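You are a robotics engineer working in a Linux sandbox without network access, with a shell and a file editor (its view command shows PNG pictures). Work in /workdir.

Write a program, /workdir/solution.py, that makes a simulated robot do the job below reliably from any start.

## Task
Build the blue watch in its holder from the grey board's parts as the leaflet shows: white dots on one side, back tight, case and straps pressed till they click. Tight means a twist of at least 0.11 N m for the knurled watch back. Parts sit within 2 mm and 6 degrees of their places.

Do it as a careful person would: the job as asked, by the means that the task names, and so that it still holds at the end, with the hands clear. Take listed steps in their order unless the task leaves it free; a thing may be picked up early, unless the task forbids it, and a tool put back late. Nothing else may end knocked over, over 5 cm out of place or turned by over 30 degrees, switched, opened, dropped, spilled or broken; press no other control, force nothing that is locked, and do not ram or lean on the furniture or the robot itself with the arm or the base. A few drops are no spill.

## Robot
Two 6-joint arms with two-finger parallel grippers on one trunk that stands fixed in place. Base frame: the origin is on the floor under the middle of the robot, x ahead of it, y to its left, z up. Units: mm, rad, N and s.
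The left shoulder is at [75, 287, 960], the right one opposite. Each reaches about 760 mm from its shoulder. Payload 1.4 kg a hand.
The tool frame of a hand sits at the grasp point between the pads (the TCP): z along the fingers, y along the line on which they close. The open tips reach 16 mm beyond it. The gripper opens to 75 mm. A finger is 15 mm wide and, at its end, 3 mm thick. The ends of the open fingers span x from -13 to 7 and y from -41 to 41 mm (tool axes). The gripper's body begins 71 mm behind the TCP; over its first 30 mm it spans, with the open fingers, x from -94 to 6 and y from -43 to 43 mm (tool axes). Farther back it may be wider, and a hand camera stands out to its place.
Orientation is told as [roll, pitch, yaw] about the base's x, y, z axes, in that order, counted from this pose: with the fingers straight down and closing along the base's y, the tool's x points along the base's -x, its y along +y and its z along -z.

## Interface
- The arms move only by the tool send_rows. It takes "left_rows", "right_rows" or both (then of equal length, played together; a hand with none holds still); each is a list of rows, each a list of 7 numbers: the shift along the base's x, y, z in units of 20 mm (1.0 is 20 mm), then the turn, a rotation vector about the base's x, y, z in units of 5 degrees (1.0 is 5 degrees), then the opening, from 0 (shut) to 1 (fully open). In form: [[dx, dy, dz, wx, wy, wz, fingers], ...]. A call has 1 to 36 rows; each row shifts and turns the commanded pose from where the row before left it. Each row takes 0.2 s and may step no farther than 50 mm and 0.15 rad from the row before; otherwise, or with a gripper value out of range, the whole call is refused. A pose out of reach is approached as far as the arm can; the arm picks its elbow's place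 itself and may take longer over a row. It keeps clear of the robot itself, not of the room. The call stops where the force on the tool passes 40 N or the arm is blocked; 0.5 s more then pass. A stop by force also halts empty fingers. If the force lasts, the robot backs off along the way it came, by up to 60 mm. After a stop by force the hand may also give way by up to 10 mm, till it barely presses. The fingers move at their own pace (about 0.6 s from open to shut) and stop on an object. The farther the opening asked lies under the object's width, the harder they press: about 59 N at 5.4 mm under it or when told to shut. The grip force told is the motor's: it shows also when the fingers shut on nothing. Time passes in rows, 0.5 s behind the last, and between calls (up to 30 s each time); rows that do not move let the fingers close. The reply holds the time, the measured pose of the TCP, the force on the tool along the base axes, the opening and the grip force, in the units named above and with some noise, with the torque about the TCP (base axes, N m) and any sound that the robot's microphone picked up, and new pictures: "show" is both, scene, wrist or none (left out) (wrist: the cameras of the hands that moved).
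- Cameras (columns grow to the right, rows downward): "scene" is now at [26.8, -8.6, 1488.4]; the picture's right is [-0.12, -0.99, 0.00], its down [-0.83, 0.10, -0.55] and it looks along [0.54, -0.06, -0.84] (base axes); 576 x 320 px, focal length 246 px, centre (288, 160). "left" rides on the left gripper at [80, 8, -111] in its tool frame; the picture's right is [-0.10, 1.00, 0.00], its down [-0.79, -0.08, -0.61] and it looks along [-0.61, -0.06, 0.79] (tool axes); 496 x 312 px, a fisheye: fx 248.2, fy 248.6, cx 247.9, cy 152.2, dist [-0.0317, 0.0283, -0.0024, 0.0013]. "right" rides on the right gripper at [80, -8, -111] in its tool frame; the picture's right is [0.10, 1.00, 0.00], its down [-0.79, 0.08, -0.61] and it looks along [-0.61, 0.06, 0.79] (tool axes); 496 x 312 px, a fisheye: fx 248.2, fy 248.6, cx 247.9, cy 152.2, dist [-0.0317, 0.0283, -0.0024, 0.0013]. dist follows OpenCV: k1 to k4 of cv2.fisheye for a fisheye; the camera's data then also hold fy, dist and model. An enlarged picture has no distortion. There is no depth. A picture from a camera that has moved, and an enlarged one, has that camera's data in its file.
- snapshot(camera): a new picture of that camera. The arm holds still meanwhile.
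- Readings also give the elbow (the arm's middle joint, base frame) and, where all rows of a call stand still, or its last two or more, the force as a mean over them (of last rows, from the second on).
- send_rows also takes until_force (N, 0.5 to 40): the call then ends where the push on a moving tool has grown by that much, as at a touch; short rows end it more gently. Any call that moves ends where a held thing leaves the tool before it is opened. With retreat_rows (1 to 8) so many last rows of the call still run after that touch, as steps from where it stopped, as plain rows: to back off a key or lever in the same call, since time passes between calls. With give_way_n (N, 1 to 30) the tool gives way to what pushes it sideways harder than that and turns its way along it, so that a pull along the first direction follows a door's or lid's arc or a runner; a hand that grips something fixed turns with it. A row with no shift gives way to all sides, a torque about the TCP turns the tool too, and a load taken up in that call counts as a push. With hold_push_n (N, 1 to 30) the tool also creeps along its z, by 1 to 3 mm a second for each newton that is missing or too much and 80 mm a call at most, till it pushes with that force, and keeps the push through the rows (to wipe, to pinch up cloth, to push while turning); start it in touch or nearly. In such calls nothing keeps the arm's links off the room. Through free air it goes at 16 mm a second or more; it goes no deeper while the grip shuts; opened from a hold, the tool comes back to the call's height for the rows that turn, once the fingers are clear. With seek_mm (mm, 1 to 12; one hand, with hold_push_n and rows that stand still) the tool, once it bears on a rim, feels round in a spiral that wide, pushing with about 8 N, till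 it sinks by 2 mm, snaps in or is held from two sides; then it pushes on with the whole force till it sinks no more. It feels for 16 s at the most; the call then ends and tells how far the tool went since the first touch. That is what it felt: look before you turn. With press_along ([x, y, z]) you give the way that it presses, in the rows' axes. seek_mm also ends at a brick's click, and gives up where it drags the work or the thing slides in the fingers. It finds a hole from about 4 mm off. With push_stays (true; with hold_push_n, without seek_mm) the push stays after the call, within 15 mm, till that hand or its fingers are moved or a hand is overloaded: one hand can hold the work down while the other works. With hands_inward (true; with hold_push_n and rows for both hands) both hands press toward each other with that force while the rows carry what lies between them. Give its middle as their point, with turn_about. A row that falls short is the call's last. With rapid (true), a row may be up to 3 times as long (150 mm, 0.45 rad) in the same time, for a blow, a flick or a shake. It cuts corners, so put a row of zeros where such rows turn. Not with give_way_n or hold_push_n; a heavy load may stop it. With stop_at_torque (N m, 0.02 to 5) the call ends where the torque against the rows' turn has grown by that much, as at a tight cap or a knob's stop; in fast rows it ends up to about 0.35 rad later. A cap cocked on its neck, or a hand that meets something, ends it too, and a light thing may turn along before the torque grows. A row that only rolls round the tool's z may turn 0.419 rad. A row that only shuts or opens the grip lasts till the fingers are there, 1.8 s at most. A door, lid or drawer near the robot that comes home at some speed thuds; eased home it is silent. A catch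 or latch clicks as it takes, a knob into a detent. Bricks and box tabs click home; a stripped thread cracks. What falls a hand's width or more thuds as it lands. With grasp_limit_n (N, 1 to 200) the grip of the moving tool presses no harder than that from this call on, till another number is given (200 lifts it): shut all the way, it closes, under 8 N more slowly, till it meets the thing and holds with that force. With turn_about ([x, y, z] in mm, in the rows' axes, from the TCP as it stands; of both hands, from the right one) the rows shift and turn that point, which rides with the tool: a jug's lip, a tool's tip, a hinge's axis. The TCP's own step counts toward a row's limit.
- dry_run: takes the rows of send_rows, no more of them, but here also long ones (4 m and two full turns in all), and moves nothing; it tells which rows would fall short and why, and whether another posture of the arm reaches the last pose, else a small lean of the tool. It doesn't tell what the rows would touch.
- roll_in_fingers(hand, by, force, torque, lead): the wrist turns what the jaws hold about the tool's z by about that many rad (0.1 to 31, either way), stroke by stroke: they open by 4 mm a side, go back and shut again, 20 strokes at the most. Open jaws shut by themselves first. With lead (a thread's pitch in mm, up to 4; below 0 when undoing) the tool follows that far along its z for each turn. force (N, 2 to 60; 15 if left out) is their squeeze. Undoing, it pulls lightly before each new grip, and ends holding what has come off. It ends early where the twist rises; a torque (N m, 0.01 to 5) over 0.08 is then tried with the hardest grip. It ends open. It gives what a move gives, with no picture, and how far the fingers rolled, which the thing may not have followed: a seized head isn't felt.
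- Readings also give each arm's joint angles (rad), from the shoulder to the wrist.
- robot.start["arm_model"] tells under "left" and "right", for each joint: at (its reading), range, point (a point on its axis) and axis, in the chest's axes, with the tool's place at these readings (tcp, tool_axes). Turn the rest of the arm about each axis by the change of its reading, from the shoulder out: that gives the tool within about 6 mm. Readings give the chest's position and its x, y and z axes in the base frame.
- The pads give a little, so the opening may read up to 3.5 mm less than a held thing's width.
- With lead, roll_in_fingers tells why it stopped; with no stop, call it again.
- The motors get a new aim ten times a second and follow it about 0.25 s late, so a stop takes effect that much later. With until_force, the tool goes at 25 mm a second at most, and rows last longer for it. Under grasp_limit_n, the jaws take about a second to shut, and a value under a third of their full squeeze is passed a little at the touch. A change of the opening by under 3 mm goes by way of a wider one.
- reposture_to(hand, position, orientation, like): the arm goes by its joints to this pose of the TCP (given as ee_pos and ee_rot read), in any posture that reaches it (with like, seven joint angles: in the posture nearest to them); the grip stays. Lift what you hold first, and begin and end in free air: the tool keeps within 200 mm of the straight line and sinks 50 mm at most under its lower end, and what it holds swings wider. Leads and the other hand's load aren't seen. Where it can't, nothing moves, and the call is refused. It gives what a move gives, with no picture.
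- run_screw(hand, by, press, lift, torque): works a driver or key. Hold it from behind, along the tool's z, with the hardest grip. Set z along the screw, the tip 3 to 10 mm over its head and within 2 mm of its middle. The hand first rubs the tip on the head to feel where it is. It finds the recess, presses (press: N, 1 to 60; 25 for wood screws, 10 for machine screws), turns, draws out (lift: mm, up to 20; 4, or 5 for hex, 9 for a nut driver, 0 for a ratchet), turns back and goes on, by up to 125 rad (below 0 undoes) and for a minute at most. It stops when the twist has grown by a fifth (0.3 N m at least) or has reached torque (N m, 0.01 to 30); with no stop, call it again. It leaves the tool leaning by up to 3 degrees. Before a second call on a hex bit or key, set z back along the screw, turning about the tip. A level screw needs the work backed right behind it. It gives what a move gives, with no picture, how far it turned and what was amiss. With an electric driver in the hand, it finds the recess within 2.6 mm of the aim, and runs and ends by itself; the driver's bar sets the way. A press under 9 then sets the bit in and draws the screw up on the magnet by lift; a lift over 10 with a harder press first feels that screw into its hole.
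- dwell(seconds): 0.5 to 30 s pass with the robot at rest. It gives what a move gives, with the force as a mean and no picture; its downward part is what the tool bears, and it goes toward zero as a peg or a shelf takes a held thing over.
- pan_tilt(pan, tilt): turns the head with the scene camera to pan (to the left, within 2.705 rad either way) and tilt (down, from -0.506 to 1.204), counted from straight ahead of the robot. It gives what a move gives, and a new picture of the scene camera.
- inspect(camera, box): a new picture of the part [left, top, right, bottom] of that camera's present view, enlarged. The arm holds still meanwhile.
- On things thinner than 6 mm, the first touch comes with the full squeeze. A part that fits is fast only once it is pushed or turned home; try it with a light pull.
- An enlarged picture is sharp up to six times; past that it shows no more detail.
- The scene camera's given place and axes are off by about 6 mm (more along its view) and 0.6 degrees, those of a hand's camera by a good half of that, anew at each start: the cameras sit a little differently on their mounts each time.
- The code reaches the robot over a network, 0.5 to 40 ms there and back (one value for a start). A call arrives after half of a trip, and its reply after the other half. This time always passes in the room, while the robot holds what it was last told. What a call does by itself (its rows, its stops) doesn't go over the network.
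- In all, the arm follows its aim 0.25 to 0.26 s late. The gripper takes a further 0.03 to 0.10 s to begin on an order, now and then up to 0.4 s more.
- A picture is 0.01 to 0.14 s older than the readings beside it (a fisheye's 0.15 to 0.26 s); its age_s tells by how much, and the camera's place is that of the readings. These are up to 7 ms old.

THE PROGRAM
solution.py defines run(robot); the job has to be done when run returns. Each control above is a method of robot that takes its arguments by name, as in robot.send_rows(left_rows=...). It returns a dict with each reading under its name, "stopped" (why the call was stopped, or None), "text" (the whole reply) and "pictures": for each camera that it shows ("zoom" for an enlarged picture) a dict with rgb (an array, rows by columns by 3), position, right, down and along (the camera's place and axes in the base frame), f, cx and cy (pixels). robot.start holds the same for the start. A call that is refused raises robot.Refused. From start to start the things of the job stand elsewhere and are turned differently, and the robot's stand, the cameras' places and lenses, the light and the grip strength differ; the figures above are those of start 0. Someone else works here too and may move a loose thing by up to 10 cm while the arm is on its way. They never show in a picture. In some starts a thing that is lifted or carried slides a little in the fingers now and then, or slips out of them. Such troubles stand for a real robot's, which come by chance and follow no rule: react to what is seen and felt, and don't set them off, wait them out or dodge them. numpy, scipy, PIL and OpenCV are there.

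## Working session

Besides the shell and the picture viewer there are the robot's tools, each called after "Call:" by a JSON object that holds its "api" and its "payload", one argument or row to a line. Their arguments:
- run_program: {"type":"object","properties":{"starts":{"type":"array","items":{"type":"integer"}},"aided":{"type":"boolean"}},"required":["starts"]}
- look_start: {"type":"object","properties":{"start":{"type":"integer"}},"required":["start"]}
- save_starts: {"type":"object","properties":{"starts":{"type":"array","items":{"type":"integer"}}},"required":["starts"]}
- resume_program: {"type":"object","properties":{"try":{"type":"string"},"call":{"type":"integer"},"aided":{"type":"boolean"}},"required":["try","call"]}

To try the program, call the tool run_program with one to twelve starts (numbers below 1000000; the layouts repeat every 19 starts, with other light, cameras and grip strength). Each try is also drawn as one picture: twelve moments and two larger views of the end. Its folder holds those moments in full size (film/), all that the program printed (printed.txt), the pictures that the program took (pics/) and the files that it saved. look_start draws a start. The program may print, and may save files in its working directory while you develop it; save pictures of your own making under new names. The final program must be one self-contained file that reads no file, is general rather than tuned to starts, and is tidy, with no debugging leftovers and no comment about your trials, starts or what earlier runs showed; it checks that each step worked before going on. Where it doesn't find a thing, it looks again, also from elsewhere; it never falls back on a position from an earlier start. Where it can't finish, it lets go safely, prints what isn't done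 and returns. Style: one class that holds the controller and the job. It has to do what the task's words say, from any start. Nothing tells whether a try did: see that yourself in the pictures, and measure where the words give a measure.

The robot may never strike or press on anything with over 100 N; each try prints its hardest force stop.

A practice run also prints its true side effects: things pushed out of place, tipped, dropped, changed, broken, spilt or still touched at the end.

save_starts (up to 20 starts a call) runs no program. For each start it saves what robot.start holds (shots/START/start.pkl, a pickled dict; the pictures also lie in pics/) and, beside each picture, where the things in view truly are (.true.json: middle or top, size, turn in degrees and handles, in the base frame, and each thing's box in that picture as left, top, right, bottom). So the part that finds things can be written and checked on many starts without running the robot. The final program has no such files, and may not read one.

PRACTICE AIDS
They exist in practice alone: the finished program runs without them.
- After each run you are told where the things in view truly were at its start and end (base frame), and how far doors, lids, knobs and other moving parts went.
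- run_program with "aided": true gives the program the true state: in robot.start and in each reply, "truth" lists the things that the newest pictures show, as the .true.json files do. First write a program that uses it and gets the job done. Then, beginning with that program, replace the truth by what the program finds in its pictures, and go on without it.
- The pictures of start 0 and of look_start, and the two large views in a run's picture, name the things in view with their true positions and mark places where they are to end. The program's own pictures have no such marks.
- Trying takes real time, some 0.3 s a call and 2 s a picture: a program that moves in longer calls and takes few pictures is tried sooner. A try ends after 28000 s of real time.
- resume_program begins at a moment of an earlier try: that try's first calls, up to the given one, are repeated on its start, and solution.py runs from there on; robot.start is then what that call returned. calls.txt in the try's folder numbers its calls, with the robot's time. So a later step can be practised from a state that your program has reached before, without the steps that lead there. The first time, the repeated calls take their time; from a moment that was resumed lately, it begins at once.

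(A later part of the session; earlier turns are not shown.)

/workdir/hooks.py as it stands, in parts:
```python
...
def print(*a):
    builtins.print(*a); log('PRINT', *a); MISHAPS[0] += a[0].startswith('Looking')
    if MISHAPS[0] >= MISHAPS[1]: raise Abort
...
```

Call:
{"api": "run_program", "payload": {
  "starts": [50,51,52,53,54,55,56,57,58,59,60,61]
}}

```text
start 50: the program ran to its end; ended at 1639 s after 1227 calls; force stops 0; side effects: none; picture: runs/045_start50/film.png
truly, at the start (base frame, mm): orange bezel middle [559.0, -183.0, 797.0], turned -88.0 degrees; round display board middle [565.0, -353.0, 798.0], turned -88.0 degrees; blue watch case middle [602.0, -545.0, 786.0], turned -176.0 degrees; knurled watch back middle [495.0, -260.0, 798.0], turned -88.0 degrees; buckle strap middle [498.0, -344.0, 797.0], turned -88.0 degrees; holed strap middle [446.0, -299.0, 797.0], turned 92.0 degrees; watch holder middle [460.0, 10.0, 793.0], turned -90.0 degrees; watch kit board middle [507.0, -270.0, 787.0], turned -88.0 degrees; watch leaflet middle [659.0, 137.0, 913.0], turned -98.0 degrees
truly, at the end (base frame, mm): orange bezel middle [460.0, 10.0, 798.0], turned 178.0 degrees; blue watch case middle [460.0, 10.0, 803.0], turned -89.0 degrees; knurled watch back middle [460.0, 10.0, 810.0], turned -1.0 degrees; buckle strap middle [461.0, -56.0, 806.0], turned -89.0 degrees; holed strap middle [459.0, 89.0, 806.0], turned -89.0 degrees; watch kit board middle [507.0, -270.0, 787.0], turned -88.0 degrees
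truly, parts that move: test jig power switch slides from 0 (shut) to 12 (open) mm: 0 at the start, 0 to 0 on the way, 0 at the end; top gift box lid turns from 0 (shut) to 150 (open) degrees: -0 at the start, -0 to -0 on the way, -0 at the end; press ram slides from 0 (shut) to 42 (open) mm: 0 at the start, 0 to 0 on the way, 0 at the end; test jig test button slides from 0 (shut) to 2 (open) mm: -0 at the start, -0 to -0 on the way, -0 at the end
The watch is built.

start 51: the program ran to its end; ended at 1327 s after 957 calls; force stops 0; side effects: none; picture: runs/045_start51/film.png
truly, at the start (base frame, mm): orange bezel middle [551.0, -79.0, 797.0], turned -94.0 degrees; round display board middle [539.0, -248.0, 798.0], turned -94.0 degrees; yellow retaining ring middle [484.0, -74.0, 797.0], turned -94.0 degrees; blue watch case middle [402.0, -269.0, 792.0], turned 48.0 degrees; knurled watch back middle [479.0, -149.0, 798.0], turned -94.0 degrees; buckle strap middle [472.0, -233.0, 797.0], turned -94.0 degrees; holed strap middle [426.0, -182.0, 797.0], turned 86.0 degrees; watch holder middle [460.0, 160.0, 793.0], turned -90.0 degrees; watch kit board middle [490.0, -160.0, 787.0], turned -94.0 degrees; watch leaflet middle [648.0, 257.0, 913.0], turned -100.0 degrees
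truly, at the end (base frame, mm): orange bezel middle [460.0, 160.0, 798.0], turned 132.0 degrees; blue watch case middle [460.0, 160.0, 803.0], turned -91.0 degrees; knurled watch back middle [460.0, 160.0, 810.0], turned -1.0 degrees; buckle strap middle [459.0, 94.0, 806.0], turned -91.0 degrees; holed strap middle [461.0, 239.0, 806.0], turned -91.0 degrees; watch holder middle [460.0, 160.0, 793.0], turned -90.0 degrees
truly, parts that move: top gift box lid turns from 0 (shut) to 150 (open) degrees: -0 at the start, -0 to -0 on the way, -0 at the end
The watch is built.

start 52: the program ran to its end; ended at 1251 s after 950 calls; force stops 0; side effects: none; picture: runs/045_start52/film.png
truly, at the start (base frame, mm): orange bezel middle [510.0, 10.0, 797.0], turned -90.0 degrees; round display board middle [510.0, -160.0, 798.0], turned -90.0 degrees; yellow retaining ring middle [443.0, 10.0, 797.0], turned -90.0 degrees; blue watch case middle [341.0, -116.0, 787.0], turned 99.0 degrees; knurled watch back middle [443.0, -65.0, 798.0], turned -90.0 degrees; buckle strap middle [443.0, -149.0, 797.0], turned -90.0 degrees; holed strap middle [393.0, -102.0, 797.0], turned 90.0 degrees; watch holder middle [410.0, 210.0, 793.0], turned -90.0 degrees; watch kit board middle [455.0, -75.0, 787.0], turned -90.0 degrees; watch leaflet middle [594.0, 310.0, 913.0], turned -91.0 degrees; press ram middle [680.0, -565.0, 883.0], slid to 0.0 (shut 0.0, open 42.0)
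truly, at the end (base frame, mm): orange bezel middle [410.0, 209.0, 798.0], turned -137.0 degrees; yellow retaining ring middle [409.0, 209.0, 804.0], turned -46.0 degrees; blue watch case middle [410.0, 209.0, 803.0], turned -91.0 degrees; knurled watch back middle [410.0, 209.0, 810.0], turned 61.0 degrees; buckle strap middle [410.0, 143.0, 806.0], turned -88.0 degrees; holed strap middle [412.0, 288.0, 806.0], turned -92.0 degrees; watch holder middle [410.0, 210.0, 793.0], turned -90.0 degrees; watch leaflet middle [594.0, 310.0, 913.0], turned -91.0 degrees
truly, parts that move: press ram slides from 0 (shut) to 42 (open) mm: 0 at the start, 0 to 0 on the way, 0 at the end; bottom gift box lid turns from 0 (shut) to 150 (open) degrees: -0 at the start, -0 to -0 on the way, -0 at the end; press lever turns from 0 (shut) to 90 (open) degrees: -0 at the start, -0 to -0 on the way, -0 at the end; top gift box lid turns from 0 (shut) to 150 (open) degrees: -0 at the start, -0 to -0 on the way, -0 at the end
The watch is built.

start 53: the program ran to its end; ended at 1318 s after 925 calls; force stops 0; side effects: none; picture: runs/045_start53/film.png
truly, at the start (base frame, mm): orange bezel middle [505.0, -134.0, 797.0], turned -84.0 degrees; round display board middle [523.0, -303.0, 798.0], turned -84.0 degrees; blue watch case middle [507.0, -505.0, 786.0], turned 148.0 degrees; knurled watch back middle [446.0, -215.0, 798.0], turned -84.0 degrees; buckle strap middle [455.0, -299.0, 797.0], turned -84.0 degrees; holed strap middle [400.0, -257.0, 797.0], turned 96.0 degrees; watch holder middle [410.0, 60.0, 793.0], turned -90.0 degrees; watch kit board middle [459.0, -224.0, 787.0], turned -84.0 degrees; watch leaflet middle [633.0,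 162.0, 913.0], turned -92.0 degrees; circuit board middle [635.0, -305.0, 790.0], turned -55.0 degrees; open watch head middle [635.0, -305.0, 789.0], turned -90.0 degrees; circuit board middle [640.0, -250.0, 790.0], turned -90.0 degrees; open watch head middle [640.0, -250.0, 789.0], turned -90.0 degrees; case back middle [630.0, -370.0, 785.0], turned -90.0 degrees; smudged case back middle [630.0, -418.0, 785.0], turned -90.0 degrees
truly, at the end (base frame, mm): orange bezel middle [410.0, 60.0, 798.0], turned 74.0 degrees; round display board middle [410.0, 60.0, 802.0], turned -93.0 degrees; blue watch case middle [410.0, 60.0, 803.0], turned -91.0 degrees; knurled watch back middle [410.0, 60.0, 810.0], turned -3.0 degrees; buckle strap middle [409.0, -6.0, 806.0], turned -91.0 degrees; holed strap middle [411.0, 139.0, 806.0], turned -91.0 degrees; test jig power switch middle [645.0, 541.0, 827.0], slid to 0.0 (shut 0.0, open 12.0); watch kit board middle [459.0, -224.0, 787.0], turned -84.0 degrees
truly, parts that move: test jig power switch slides from 0 (shut) to 12 (open) mm: 0 at the start, 0 to 0 on the way, 0 at the end; test jig test button slides from 0 (shut) to 2 (open) mm: -0 at the start, -0 to -0 on the way, -0 at the end; top gift box lid turns from 0 (shut) to 150 (open) degrees: -0 at the start, -0 to -0 on the way, -0 at the end; press ram slides from 0 (shut) to 42 (open) mm: 0 at the start, 0 to 0 on the way, 0 at the end
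The watch is built.

start 54: the program ran to its end; ended at 1692 s after 1175 calls; force stops 0; side effects: none; picture: runs/045_start54/film.png
truly, at the start (base frame, mm): orange bezel middle [525.0, -331.0, 797.0], turned -94.0 degrees; round display board middle [514.0, -501.0, 798.0], turned -94.0 degrees; yellow retaining ring middle [459.0, -327.0, 797.0], turned -94.0 degrees; blue watch case middle [369.0, -351.0, 791.0], turned 54.0 degrees; knurled watch back middle [453.0, -401.0, 798.0], turned -94.0 degrees; buckle strap middle [448.0, -486.0, 797.0], turned -94.0 degrees; holed strap middle [401.0, -435.0, 797.0], turned 86.0 degrees; watch kit board middle [465.0, -412.0, 787.0], turned -94.0 degrees; watch holder middle [410.0, 10.0, 793.0], turned -90.0 degrees; watch leaflet middle [608.0, 95.0, 913.0], turned -87.0 degrees; test jig power switch middle [645.0, 491.0, 827.0], slid to 0.0 (shut 0.0, open 12.0); circuit board middle [635.0, -355.0, 790.0], turned -55.0 degrees; open watch head middle [635.0, -355.0, 789.0], turned -90.0 degrees; case back middle [630.0, -420.0, 785.0], turned -90.0 degrees; circuit board middle [640.0, -300.0, 790.0], turned -90.0 degrees; open watch head middle [640.0, -300.0, 789.0], turned -90.0 degrees
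truly, at the end (base frame, mm): orange bezel middle [410.0, 10.0, 798.0], turned -74.0 degrees; round display board middle [409.0, 10.0, 802.0], turned -93.0 degrees; yellow retaining ring middle [410.0, 10.0, 804.0], turned 166.0 degrees; blue watch case middle [410.0, 10.0, 803.0], turned -90.0 degrees; knurled watch back middle [410.0, 10.0, 810.0], turned 60.0 degrees; buckle strap middle [410.0, -56.0, 806.0], turned -90.0 degrees; holed strap middle [410.0, 89.0, 806.0], turned -90.0 degrees; watch kit board middle [465.0, -412.0, 787.0], turned -94.0 degrees
truly, parts that move: test jig power switch slides from 0 (shut) to 12 (open) mm: 0 at the start, 0 to 0 on the way, 0 at the end; top gift box lid turns from 0 (shut) to 150 (open) degrees: -0 at the start, -0 to -0 on the way, -0 at the end; test jig clamp turns from 0 (shut) to 100 (open) degrees: -0 at the start, -0 to -0 on the way, -0 at the end; test jig test button slides from 0 (shut) to 2 (open) mm: -0 at the start, -0 to -0 on the way, -0 at the end; test jig flash button slides from 0 (shut) to 2 (open) mm: -0 at the start, -0 to -0 on the way, -0 at the end; test jig erase button slides from 0 (shut) to 2 (open) mm: -0 at the start, -0 to -0 on the way, -0 at the end
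Looking again, since the case is not where it was.
The watch is built.

start 55: the program ran to its end; ended at 1075 s after 753 calls; force stops 0; side effects: none; picture: runs/045_start55/film.png
truly, at the start (base frame, mm): orange bezel middle [505.0, 6.0, 797.0], turned -91.0 degrees; round display board middle [504.0, -164.0, 798.0], turned -91.0 degrees; yellow retaining ring middle [438.0, 7.0, 797.0], turned -91.0 degrees; blue watch case middle [354.0, -10.0, 792.0], turned -22.0 degrees; knurled watch back middle [438.0, -68.0, 798.0], turned -91.0 degrees; buckle strap middle [437.0, -153.0, 797.0], turned -91.0 degrees; holed strap middle [387.0, -105.0, 797.0], turned 89.0 degrees; watch holder middle [410.0, 210.0, 793.0], turned -90.0 degrees; watch kit board middle [449.0, -79.0, 787.0], turned -91.0 degrees; watch leaflet middle [620.0, 333.0, 913.0], turned -96.0 degrees; press ram middle [680.0, -565.0, 883.0], slid to 0.0 (shut 0.0, open 42.0)
truly, at the end (base frame, mm): orange bezel middle [410.0, 210.0, 798.0], turned -120.0 degrees; round display board middle [410.0, 210.0, 802.0], turned -90.0 degrees; yellow retaining ring middle [410.0, 210.0, 804.0], turned 122.0 degrees; blue watch case middle [410.0, 210.0, 803.0], turned -90.0 degrees; knurled watch back middle [410.0, 210.0, 810.0], turned 45.0 degrees; buckle strap middle [409.0, 143.0, 806.0], turned -91.0 degrees; holed strap middle [410.0, 289.0, 806.0], turned -90.0 degrees; watch holder middle [410.0, 210.0, 793.0], turned -90.0 degrees; watch leaflet middle [620.0, 333.0, 913.0], turned -96.0 degrees
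truly, parts that move: press ram slides from 0 (shut) to 42 (open) mm: 0 at the start, 0 to 0 on the way, 0 at the end; bottom gift box lid turns from 0 (shut) to 150 (open) degrees: -0 at the start, -0 to -0 on the way, -0 at the end; top gift box lid turns from 0 (shut) to 150 (open) degrees: -0 at the start, -0 to -0 on the way, -0 at the end; test jig power switch slides from 0 (shut) to 12 (open) mm: 0 at the start, 0 to 0 on the way, 0 at the end; press lever turns from 0 (shut) to 90 (open) degrees: -0 at the start, -0 to -0 on the way, -0 at the end
Looking again, since the right hand missed the display.
The watch is built.

start 56: the program ran to its end; ended at 1071 s after 770 calls; force stops 0; side effects: none; picture: runs/045_start56/film.png
truly, at the start (base frame, mm): orange bezel middle [531.0, -13.0, 797.0], turned -95.0 degrees; round display board middle [515.0, -183.0, 798.0], turned -95.0 degrees; yellow retaining ring middle [464.0, -7.0, 797.0], turned -95.0 degrees; blue watch case middle [368.0, -112.0, 791.0], turned -132.0 degrees; knurled watch back middle [457.0, -82.0, 798.0], turned -95.0 degrees; buckle strap middle [450.0, -166.0, 797.0], turned -95.0 degrees; holed strap middle [404.0, -114.0, 797.0], turned 85.0 degrees; watch holder middle [410.0, 210.0, 793.0], turned -90.0 degrees; watch kit board middle [468.0, -93.0, 787.0], turned -95.0 degrees; watch leaflet middle [605.0, 321.0, 913.0], turned -92.0 degrees; circuit board middle [635.0, -155.0, 790.0], turned -55.0 degrees; open watch head middle [635.0, -155.0, 789.0], turned -90.0 degrees; circuit board middle [640.0, -100.0, 790.0], turned -90.0 degrees; case back middle [630.0, -220.0, 785.0], turned -90.0 degrees; open watch head middle [640.0, -100.0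, 789.0], turned -90.0 degrees; smudged case back middle [630.0, -268.0, 785.0], turned -90.0 degrees
truly, at the end (base frame, mm): orange bezel middle [410.0, 210.0, 798.0], turned -148.0 degrees; round display board middle [410.0, 210.0, 802.0], turned -89.0 degrees; blue watch case middle [410.0, 210.0, 803.0], turned -90.0 degrees; knurled watch back middle [410.0, 210.0, 810.0], turned 48.0 degrees; buckle strap middle [409.0, 144.0, 806.0], turned -91.0 degrees; holed strap middle [410.0, 289.0, 806.0], turned -90.0 degrees; watch holder middle [410.0, 210.0, 793.0], turned -90.0 degrees; watch leaflet middle [605.0, 321.0, 913.0], turned -92.0 degrees
truly, parts that move: top gift box lid turns from 0 (shut) to 150 (open) degrees: -0 at the start, -0 to -0 on the way, -0 at the end; press ram slides from 0 (shut) to 42 (open) mm: 0 at the start, 0 to 0 on the way, 0 at the end; press lever turns from 0 (shut) to 90 (open) degrees: -0 at the start, -0 to -0 on the way, -0 at the end
The watch is built.

start 57: the program ran to its end; ended at 1517 s after 1101 calls; force stops 0; side effects: none; picture: runs/045_start57/film.png
truly, at the start (base frame, mm): orange bezel middle [578.0, -78.0, 797.0], turned -100.0 degrees; round display board middle [549.0, -245.0, 798.0], turned -100.0 degrees; yellow retaining ring middle [512.0, -66.0, 797.0], turned -100.0 degrees; blue watch case middle [421.0, -99.0, 792.0], turned 133.0 degrees; knurled watch back middle [499.0, -140.0, 798.0], turned -100.0 degrees; buckle strap middle [485.0, -223.0, 797.0], turned -100.0 degrees; holed strap middle [443.0, -168.0, 797.0], turned 80.0 degrees; watch holder middle [460.0, 160.0, 793.0], turned -90.0 degrees; watch leaflet middle [629.0, 238.0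, 913.0], turned -84.0 degrees; watch kit board middle [509.0, -152.0, 787.0], turned -100.0 degrees
truly, at the end (base frame, mm): orange bezel middle [460.0, 160.0, 798.0], turned 122.0 degrees; round display board middle [460.0, 160.0, 802.0], turned -88.0 degrees; blue watch case middle [460.0, 160.0, 803.0], turned -90.0 degrees; knurled watch back middle [460.0, 160.0, 810.0], turned -162.0 degrees; buckle strap middle [461.0, 93.0, 806.0], turned -90.0 degrees; holed strap middle [460.0, 239.0, 806.0], turned -90.0 degrees; watch holder middle [460.0, 160.0, 793.0], turned -90.0 degrees
truly, parts that move: bottom gift box lid turns from 0 (shut) to 150 (open) degrees: -0 at the start, -0 to -0 on the way, -0 at the end; top gift box lid turns from 0 (shut) to 150 (open) degrees: -0 at the start, -0 to -0 on the way, -0 at the end; press ram slides from 0 (shut) to 42 (open) mm: 0 at the start, 0 to 0 on the way, 0 at the end; press lever turns from 0 (shut) to 90 (open) degrees: -0 at the start, -0 to -0 on the way, -0 at the end
The watch is built.

start 58: the program ran to its end; ended at 822 s after 535 calls; force stops 0; side effects: wa kit is still touched; picture: runs/045_start58/film.png
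truly, at the start (base frame, mm): orange bezel middle [510.0, -34.0, 797.0], turned -89.0 degrees; round display board middle [514.0, -204.0, 798.0], turned -89.0 degrees; yellow retaining ring middle [443.0, -36.0, 797.0], turned -89.0 degrees; blue watch case middle [405.0, -383.0, 786.0], turned -21.0 degrees; knurled watch back middle [445.0, -111.0, 798.0], turned -89.0 degrees; buckle strap middle [447.0, -195.0, 797.0], turned -89.0 degrees; holed strap middle [396.0, -149.0, 797.0], turned 91.0 degrees; watch holder middle [410.0, 160.0, 793.0], turned -90.0 degrees; watch kit board middle [457.0, -121.0, 787.0], turned -89.0 degrees; watch leaflet middle [592.0, 276.0, 913.0], turned -96.0 degrees; build list middle [660.0, 243.0, 780.0]
truly, at the end (base frame, mm): orange bezel middle [410.0, 160.0, 798.0], turned 152.0 degrees; round display board middle [410.0, 160.0, 802.0], turned -90.0 degrees; yellow retaining ring middle [410.0, 161.0, 804.0], turned -136.0 degrees; blue watch case middle [410.0, 160.0, 803.0], turned -90.0 degrees; knurled watch back middle [460.0, -106.0, 796.0], turned -54.0 degrees; buckle strap middle [447.0, -195.0, 797.0], turned -89.0 degrees; holed strap middle [396.0, -149.0, 797.0], turned 91.0 degrees; watch kit board middle [457.0, -121.0, 787.0], turned -89.0 degrees; circuit board middle [640.0, -150.0, 790.0], turned -90.0 degrees; open watch head middle [640.0, -150.0, 789.0], turned -90.0 degrees; circuit board middle [635.0, -205.0, 790.0], turned -55.0 degrees; open watch head middle [635.0, -205.0, 789.0], turned -90.0 degrees; case back middle [630.0, -270.0, 785.0], turned -90.0 degrees; soldering mat middle [685.0, -225.0, 782.0], turned -90.0 degrees; circuit board middle [725.0, -170.0, 787.0], turned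 -90.0 degrees; smudged case back middle [630.0, -318.0, 785.0], turned -90.0 degrees
truly, parts that move: test jig power switch slides from 0 (shut) to 12 (open) mm: 0 at the start, 0 to 0 on the way, 0 at the end; first part of the holed strap turns from -40 (shut) to 40 (open) degrees: 0.3 at the start, 0.3 to 0.3 on the way, 0.3 at the end; press ram slides from 0 (shut) to 42 (open) mm: 0 at the start, 0 to 0 on the way, 0 at the end; press lever turns from 0 (shut) to 90 (open) degrees: -0 at the start, -0 to -0 on the way, -0 at the end
Looking again, since the left hand missed the back.
Looking again, since the right hand missed the back.
Looking again, since the right hand missed the back.
dev abort

start 59: the program ran to its end; ended at 1771 s after 1330 calls; force stops 0; side effects: none; picture: runs/045_start59/film.png
truly, at the start (base frame, mm): orange bezel middle [510.0, -40.0, 797.0], turned -90.0 degrees; round display board middle [510.0, -210.0, 798.0], turned -90.0 degrees; yellow retaining ring middle [443.0, -40.0, 797.0], turned -90.0 degrees; blue watch case middle [477.0, -375.0, 786.0], turned -160.0 degrees; knurled watch back middle [443.0, -115.0, 798.0], turned -90.0 degrees; buckle strap middle [443.0, -199.0, 797.0], turned -90.0 degrees; holed strap middle [393.0, -152.0, 797.0], turned 90.0 degrees; watch holder middle [410.0, 160.0, 793.0], turned -90.0 degrees; watch kit board middle [455.0, -125.0, 787.0], turned -90.0 degrees; watch leaflet middle [596.0, 244.0, 913.0], turned -87.0 degrees
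truly, at the end (base frame, mm): orange bezel middle [410.0, 160.0, 798.0], turned -147.0 degrees; round display board middle [410.0, 160.0, 802.0], turned -89.0 degrees; blue watch case middle [410.0, 160.0, 803.0], turned -89.0 degrees; knurled watch back middle [410.0, 160.0, 810.0], turned 54.0 degrees; buckle strap middle [411.0, 94.0, 806.0], turned -89.0 degrees; holed strap middle [409.0, 239.0, 806.0], turned -89.0 degrees; watch holder middle [410.0, 160.0, 793.0], turned -90.0 degrees; test jig power switch middle [645.0, 641.0, 827.0], slid to 0.0 (shut 0.0, open 12.0); watch leaflet middle [596.0, 244.0, 913.0], turned -87.0 degrees
truly, parts that move: test jig power switch slides from 0 (shut) to 12 (open) mm: 0 at the start, 0 to 0 on the way, 0 at the end; bottom gift box lid turns from 0 (shut) to 150 (open) degrees: -0 at the start, -0 to -0 on the way, -0 at the end; top gift box lid turns from 0 (shut) to 150 (open) degrees: -0 at the start, -0 to -0 on the way, -0 at the end; press ram slides from 0 (shut) to 42 (open) mm: 0 at the start, 0 to 0 on the way, 0 at the end; press lever turns from 0 (shut) to 90 (open) degrees: -0 at the start, -0 to -0 on the way, -0 at the end
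Looking again, since the case is not where it was.
The watch is built.

start 60: the program ran to its end; ended at 1464 s after 1044 calls; force stops 0; side effects: none; picture: runs/045_start60/film.png
truly, at the start (base frame, mm): orange bezel middle [563.0, -102.0, 797.0], turned -95.0 degrees; round display board middle [549.0, -272.0, 798.0], turned -95.0 degrees; yellow retaining ring middle [495.0, -97.0, 798.0], turned -95.0 degrees; blue watch case middle [458.0, -87.0, 795.0], turned 5.0 degrees; knurled watch back middle [490.0, -172.0, 798.0], turned -95.0 degrees; buckle strap middle [483.0, -256.0, 797.0], turned -95.0 degrees; holed strap middle [437.0, -205.0, 797.0], turned 85.0 degrees; watch holder middle [460.0, 160.0, 793.0], turned -90.0 degrees; watch kit board middle [501.0, -183.0, 787.0], turned -95.0 degrees
truly, at the end (base frame, mm): orange bezel middle [460.0, 160.0, 798.0], turned 60.0 degrees; round display board middle [460.0, 160.0, 802.0], turned -93.0 degrees; blue watch case middle [460.0, 160.0, 803.0], turned -90.0 degrees; knurled watch back middle [460.0, 160.0, 810.0], turned -16.0 degrees; buckle strap middle [460.0, 94.0, 806.0], turned -89.0 degrees; holed strap middle [460.0, 239.0, 806.0], turned -90.0 degrees; watch holder middle [460.0, 160.0, 793.0], turned -90.0 degrees; watch leaflet middle [653.0, 296.0, 913.0], turned -90.0 degrees
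truly, parts that move: bottom gift box lid turns from 0 (shut) to 150 (open) degrees: -0 at the start, -0 to -0 on the way, -0 at the end; top gift box lid turns from 0 (shut) to 150 (open) degrees: -0 at the start, -0 to -0 on the way, -0 at the end
Looking again, since the ring is not to be seen.
The watch is built.

start 61: the program ran to its end; ended at 1165 s after 813 calls; force stops 0; side effects: none; picture: runs/045_start61/film.png
truly, at the start (base frame, mm): orange bezel middle [494.0, -42.0, 797.0], turned -80.0 degrees; round display board middle [522.0, -210.0, 798.0], turned -80.0 degrees; yellow retaining ring middle [428.0, -53.0, 797.0], turned -80.0 degrees; blue watch case middle [362.0, -53.0, 792.0], turned 144.0 degrees; knurled watch back middle [440.0, -127.0, 798.0], turned -80.0 degrees; buckle strap middle [454.0, -211.0, 797.0], turned -80.0 degrees; holed strap middle [397.0, -172.0, 797.0], turned 100.0 degrees; watch holder middle [410.0, 210.0, 793.0], turned -90.0 degrees; watch kit board middle [454.0, -135.0, 787.0], turned -80.0 degrees
truly, at the end (base frame, mm): orange bezel middle [410.0, 210.0, 798.0], turned -134.0 degrees; yellow retaining ring middle [409.0, 210.0, 804.0], turned -119.0 degrees; blue watch case middle [410.0, 210.0, 803.0], turned -90.0 degrees; knurled watch back middle [410.0, 210.0, 810.0], turned -88.0 degrees; buckle strap middle [410.0, 144.0, 806.0], turned -90.0 degrees; holed strap middle [409.0, 289.0, 806.0], turned -89.0 degrees; watch holder middle [410.0, 210.0, 793.0], turned -90.0 degrees; watch leaflet middle [606.0, 335.0, 913.0], turned -81.0 degrees
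truly, parts that move: bottom gift box lid turns from 0 (shut) to 150 (open) degrees: -0 at the start, -0 to -0 on the way, -0 at the end; top gift box lid turns from 0 (shut) to 150 (open) degrees: -0 at the start, -0 to -0 on the way, -0 at the end
The watch is built.
```

```bash
cd /workdir && cat s.sh && grep -n "take \|PRINT\|FLIPPED\|put_down" runs/045_start58/dev.txt | cut -c1-150; echo; awk '/take right back/{f=1} f' runs/045_start58/dev.txt | cut -c1-210 | head -120
```

```text
#!/bin/bash
# s.sh run [from-regex] [n lines] : compact log
grep -vE 'search|shot|plan |  fingers|errors|^calibrate|^survey|moved in|TRUTH|settle|  seen|^mount' runs/$1/dev.txt | awk -v p="${2:-.}" '$0~p{f=1} f' | head -${3:-60} | sed -E 's/ +/ /g; s/stopped: //; s/\[ /[/g' | cut -c1-${4:-190}
29:take right bezel @call 20 t=51.8 real 76
37:put_down @call 57 t=98.5 real 121
44:take left bezel @call 76 t=130.3 real 159
78:take right case @call 138 t=210.9 real 254
86:put_down @call 155 t=233.8 real 279
94:take left case @call 178 t=270.9 real 316
139:take right display @call 252 t=367.6 real 411
147:put_down @call 264 t=387.1 real 432
154:take left display @call 283 t=418.8 real 463
197:take left ring @call 330 t=476.9 real 536
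241:take left back @call 389 t=547.1 real 611
252:PRINT Looking again, since the left hand missed the back.
282:take right back @call 472 t=688.2 real 746
289:PRINT Looking again, since the right hand missed the back.
319:take right back @call 522 t=797.1 real 845
326:PRINT Looking again, since the right hand missed the back.

take right back @call 472 t=688.2 real 746
  plan right 6.9
   [66] search back n=7 r=25 score 1.48 [ 519.48 -122.66  764.89] rpy[ 1.1 -6.3 -0. ] moved [  5.43   7.09 -21.11] 0.2s
   [66] search back n=27 r=25 score 1.45 [ 520.67 -121.17  767.01] rpy[ -4.7 -14.2   0.3] moved [  6.63   8.58 -18.99] 0.4s
  plan right 24.1
   [67] search back n=3 r=8 score 1.15 [ 516.87 -112.18  766.55] rpy[ 1.6 -4.9  0. ] moved [-2.61 10.48  1.66] 0.1s
   [67] search back n=27 r=8 score 1.31 [ 523.82 -111.98  768.93] rpy[ 1.2  8.6 -0.1] moved [ 4.34 10.67  4.04] 0.3s
PRINT Looking again, since the right hand missed the back.
survey @call 488 t=715.5 real 768
   [68] search holder n=60 r=(200, 400) score 1.65 [418.24 151.32 781.85] rpy[ 0.1 -0.3  0.1] moved [-101.76  151.32    0.15] 1.4s
   [69] search holder n=65 r=15 score 1.93 [418.02 151.46 782.1 ] rpy[-0.5  0.3 -0.4] moved [-0.22  0.14  0.25] 1.2s
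   [69] search holder n=65 r=15 score 1.63 [418.22 151.49 781.76] rpy[  0.3  -0.2 179.7] moved [-0.02  0.17 -0.09] 1.8s
   [68] search board n=60 r=(200, 400) score 1.90 [ 465.05 -129.59  780.08] rpy[-0.1 -0.2  1. ] moved [ -54.95 -129.59    0.08] 1.2s
   [70] search board n=65 r=15 score 1.91 [ 465.29 -129.61  779.64] rpy[-0.3 -0.2  0.9] moved [ 0.24 -0.02 -0.44] 0.7s
   [70] search board n=65 r=15 score 1.55 [ 465.33 -129.61  779.6 ] rpy[   0.3    0.3 -179. ] moved [ 0.27 -0.02 -0.49] 1.3s
   [68] search leaflet n=13 r=(100, 200) score 1.67 [510.9  281.33 778.41] rpy[  0.4 -56.4  -6.1] moved [ 2.65 39.79 -3.29] 0.5s
  scene error 0.8 [418.25 151.54 781.7 ] rpy[ 0.   0.  -0.4] [ 465.06 -129.54  780.  ] rpy[0.  0.  0.9]
calibrate left @call 496 t=728.1 real 790
   fingers [ 0.05  0.04 -0.17] 0.84
   [71] search holder n=135 r=40 score 2.07 [407.02 165.41 774.95] rpy[ 1.7  2.9 -4.1] moved [-11.22  13.87  -6.75] 4.3s
  errors [-11.36  -5.16   2.4   -4.18   0.24   3.98] mount [  80.79   11.89 -107.49]
calibrate right @call 502 t=751.2 real 807
   fingers [ 0.05  0.02 -0.14] 0.85
   [72] search board n=135 r=40 score 1.91 [ 458.83 -110.29  782.82] rpy[ 1.8 -1.6  2.3] moved [-6.24 19.25  2.82] 1.7s
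  errors [15.45 -7.82  0.56  2.13 -1.5  -0.93] mount [  82.91   -7.19 -109.99]
   [73] search back n=1 r=8 score 1.32 [ 461.91 -113.62  794.  ] rpy[-0.   0.   0.9] moved [8.51 6.11 0.  ] 0.0s
   [73] search buckle strap n=1 r=8 score 1.77 [ 453.95 -169.76  793.99] rpy[0.  0.  0.7] moved [ 0.22 -0.03 -0.01] 0.0s
   [73] search holed strap n=1 r=8 score 2.07 [ 402.09 -110.61  794.02] rpy[-0.   0.   1.3] moved [-0.65 -0.04  0.02] 0.0s
spot back @call 509 t=768.3 real 821
   [74] search back n=1 r=(155, 290) score 1.37 [ 476.09 -117.44  783.  ] rpy[0. 0. 0.] moved [21.03 12.1  -0.  ] 0.2s
   [75] search back n=1 r=(155, 290) score 1.44 [ 476.07 -115.04  783.  ] rpy[ 0.  0. -0.] moved [  21.  -285.5   -0. ] 0.2s
   [76] search back n=1 r=(155, 290) score 1.48 [ 477.88 -115.37  782.99] rpy[-0.  0. -0.] moved [ 22.82 264.17  -0.01] 0.1s
   [77] search back n=1 r=(155, 290) score 1.41 [517.34 -45.08 783.  ] rpy[0. 0. 0.] moved [  62.27 -196.62    0.  ] 0.2s
   [78] search back n=1 r=(155, 290) score 1.66 [ 517.74 -128.47  782.97] rpy[-0.  0.  0.] moved [62.67  1.07 -0.03] 0.2s
mount back @call 522 t=797.1 real 844
  plan left inf
  plan right 6.9
take right back @call 522 t=797.1 real 845
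  plan right 6.9
   [79] search back n=7 r=25 score 1.45 [ 520.07 -125.21  765.8 ] rpy[-4.8  1.5 -0.2] moved [  5.46   4.34 -20.2 ] 0.2s
   [79] search back n=27 r=25 score 1.51 [ 520.5  -122.19  765.71] rpy[-18.8  -3.9  -2.3] moved [  5.89   7.36 -20.29] 0.4s
  plan right 25.4
   [80] search back n=3 r=8 score 1.45 [ 529.41 -124.12  764.01] rpy[-16.9  -6.7  -1.3] moved [ 8.9  -1.93 -1.7 ] 0.1s
   [80] search back n=27 r=8 score 1.51 [ 527.24 -129.45  772.64] rpy[-11.6   3.4  -3.1] moved [ 6.73 -7.26  6.92] 0.4s
PRINT Looking again, since the right hand missed the back.
ABORT
```

```bash
cd /workdir && sed -n 236,282p runs/045_start58/dev.txt | cut -c1-210; cat mont.py; ls runs/045_start58/v | sed -n 100,170p | tr '\n' ' '
```

```text
  RESULT True [0.1 0.3 0.1 0.1 0.  0. ] true None
  TRUTH {'holder': None, 'bezel': None, 'case': None, 'display': None, 'ring': None}
mount back @call 389 t=547.1 real 610
  plan left 14.0
  plan right 6.8
take left back @call 389 t=547.1 real 611
  plan left 14.0
   [53] search back n=7 r=25 score 1.39 [ 460.97 -130.9   808.93] rpy[ 0.7 -0.3  1. ] moved [  8.37 -11.21  14.93] 1.3s
   [53] search back n=27 r=25 score 1.68 [ 460.61 -129.97  808.95] rpy[-1.8 -1.2  0.6] moved [  8.01 -10.28  14.96] 1.3s
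  plan left inf
   [54] search back n=3 r=8 score 1.20 [ 448.33 -115.28  788.82] rpy[0.6 0.7 0.6] moved [-4.28  6.69 -5.18] 0.1s
   [54] search back n=27 r=8 score 1.27 [ 447.27 -114.14  787.91] rpy[ -9.  -12.6   0.7] moved [-5.34  7.83 -6.08] 0.4s
  settle True in 4: miss [ 0.65 -0.57 -0.45  0.17 -0.2   0.35] F -0.3
  settle True in 11: miss [ 0.38 -0.05 -0.2   0.57  0.3   0.11] F 0.2
  release 0.0 F 0.7
  moved in release [-1.6  3.7 -4.2  0.9  0.4  0.3]
PRINT Looking again, since the left hand missed the back.
survey @call 439 t=603.6 real 660
   [55] search holder n=60 r=(200, 400) score 1.65 [418.23 151.34 781.85] rpy[ 0.1 -0.3  0.1] moved [-101.77  151.34    0.15] 2.7s
   [56] search holder n=65 r=15 score 1.93 [418.   151.47 782.14] rpy[-0.5  0.3 -0.4] moved [-0.23  0.12  0.29] 1.4s
   [56] search holder n=65 r=15 score 1.63 [418.14 151.48 781.9 ] rpy[  0.4  -0.2 179.7] moved [-0.09  0.14  0.05] 1.3s
   [55] search board n=60 r=(200, 400) score 1.90 [ 465.03 -129.63  780.09] rpy[-0.1 -0.2  1. ] moved [ -54.97 -129.63    0.09] 0.9s
   [57] search board n=65 r=15 score 1.91 [ 465.21 -129.63  779.73] rpy[-0.3 -0.2  0.9] moved [ 0.18 -0.   -0.36] 0.9s
   [57] search board n=65 r=15 score 1.55 [ 465.24 -129.63  779.7 ] rpy[   0.3    0.3 -179. ] moved [ 0.21 -0.01 -0.39] 0.7s
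   [55] search leaflet n=13 r=(100, 200) score 1.67 [510.92 281.4  778.41] rpy[  0.4 -56.4  -6.1] moved [ 2.67 39.85 -3.29] 0.2s
  scene error 0.8 [418.25 151.54 781.7 ] rpy[ 0.   0.  -0.4] [ 465.04 -129.56  780.  ] rpy[0.  0.  0.9]
calibrate left @call 449 t=620.3 real 688
   fingers [ 0.18  0.02 -0.36] 0.82
   [58] search holder n=135 r=40 score 2.06 [406.8  165.39 774.83] rpy[ 1.6  3.1 -4.1] moved [-11.44  13.85  -6.87] 6.4s
  errors [-12.24  -5.14   2.43  -4.34   0.29   4.02] mount [  80.74   11.84 -107.31]
calibrate right @call 455 t=644.2 real 709
   fingers [ 0.04 -0.02 -0.08] 0.85
   [59] search board n=135 r=40 score 1.91 [ 459.25 -110.12  782.79] rpy[ 1.9 -1.6  2.3] moved [-5.78 19.45  2.79] 2.2s
  errors [15.4  -7.46  0.82  2.21 -1.55 -0.98] mount [  82.85   -7.21 -109.85]
   [60] search back n=1 r=8 score 1.32 [ 461.91 -113.52  794.  ] rpy[-0.   0.   0.9] moved [8.54 6.23 0.  ] 0.0s
   [60] search buckle strap n=1 r=8 score 1.76 [ 453.91 -169.78  793.99] rpy[ 0.  -0.   0.7] moved [ 0.21 -0.02 -0.01] 0.0s
   [60] search holed strap n=1 r=8 score 2.06 [ 402.07 -110.6   794.02] rpy[-0.   0.   1.3] moved [-0.64 -0.01  0.02] 0.0s
spot back @call 461 t=661.0 real 724
   [61] search back n=1 r=(155, 290) score 1.38 [ 476.02 -117.42  783.  ] rpy[0. 0. 0.] moved [20.99 12.15  0.  ] 0.2s
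   [62] search back n=1 r=(155, 290) score 1.45 [ 478.2  -116.11  783.  ] rpy[ 0.  0. -0.] moved [  23.16 -286.54   -0.  ] 0.3s
   [63] search back n=1 r=(155, 290) score 1.44 [ 478.2  -116.89  782.99] rpy[-0.  0. -0.] moved [ 23.16 262.67  -0.01] 0.2s
   [64] search back n=1 r=(155, 290) score 1.43 [524.71 -41.95 783.  ] rpy[-0. -0. -0.] moved [  69.67 -193.49    0.  ] 0.2s
   [65] search back n=1 r=(155, 290) score 1.66 [ 517.16 -128.63  782.97] rpy[-0.  0.  0.] moved [62.12  0.93 -0.03] 0.2s
mount back @call 472 t=688.2 real 745
  plan left inf
  plan right 6.9
take right back @call 472 t=688.2 real 746
import sys, cv2, numpy as np
# usage: mont.py out cols scale files...
out, cols, sc = sys.argv[1], int(sys.argv[2]), float(sys.argv[3])
ims = []
for f in sys.argv[4:]:
    im = cv2.imread(f)
    im = cv2.resize(im, None, fx=sc, fy=sc, interpolation=cv2.INTER_CUBIC if sc > 1 else cv2.INTER_AREA)
    cv2.putText(im, f.split('/')[-1][:-4], (3, 12), 0, 0.45, (0, 255, 255), 1)
    ims.append(im)
H = max(i.shape[0] for i in ims); W = max(i.shape[1] for i in ims)
ims = [cv2.copyMakeBorder(i, 0, H - i.shape[0], 0, W - i.shape[1], 0) for i in ims]
while len(ims) % cols: ims.append(ims[0] * 0)
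cv2.imwrite(out, np.vstack([np.hstack(ims[i:i + cols]) for i in range(0, len(ims), cols)]))
050.pkl 051.jpg 051.pkl 052.jpg 052.pkl 053.jpg 053.pkl 054.jpg 054.pkl 055.jpg 055.pkl 056.jpg 056.pkl 057.jpg 057.pkl 058.jpg 058.pkl 059.jpg 059.pkl 060.jpg 060.pkl 061.jpg 061.pkl 062.jpg 062.pkl 063.jpg 063.pkl 064.jpg 064.pkl 065.jpg 065.pkl 066.jpg 066.pkl 067.jpg 067.pkl 068.jpg 068.pkl 069.jpg 069.pkl 070.jpg 070.pkl 071.jpg 071.pkl 072.jpg 072.pkl 073.jpg 073.pkl 074.jpg 074.pkl 075.jpg 075.pkl 076.jpg 076.pkl 077.jpg 077.pkl 078.jpg 078.pkl 079.jpg 079.pkl 080.jpg 080.pkl 
```

```bash
cd /workdir && V=runs/045_start58/v && python3 mont.py tmp/m.png 3 0.8 $V/053.jpg $V/054.jpg $V/060.jpg $V/064.jpg $V/065.jpg $V/066.jpg && python3 -c "
import cv2;print(cv2.imread('/workdir/tmp/m.png').shape)"
```

```text
(794, 1383, 3)
```

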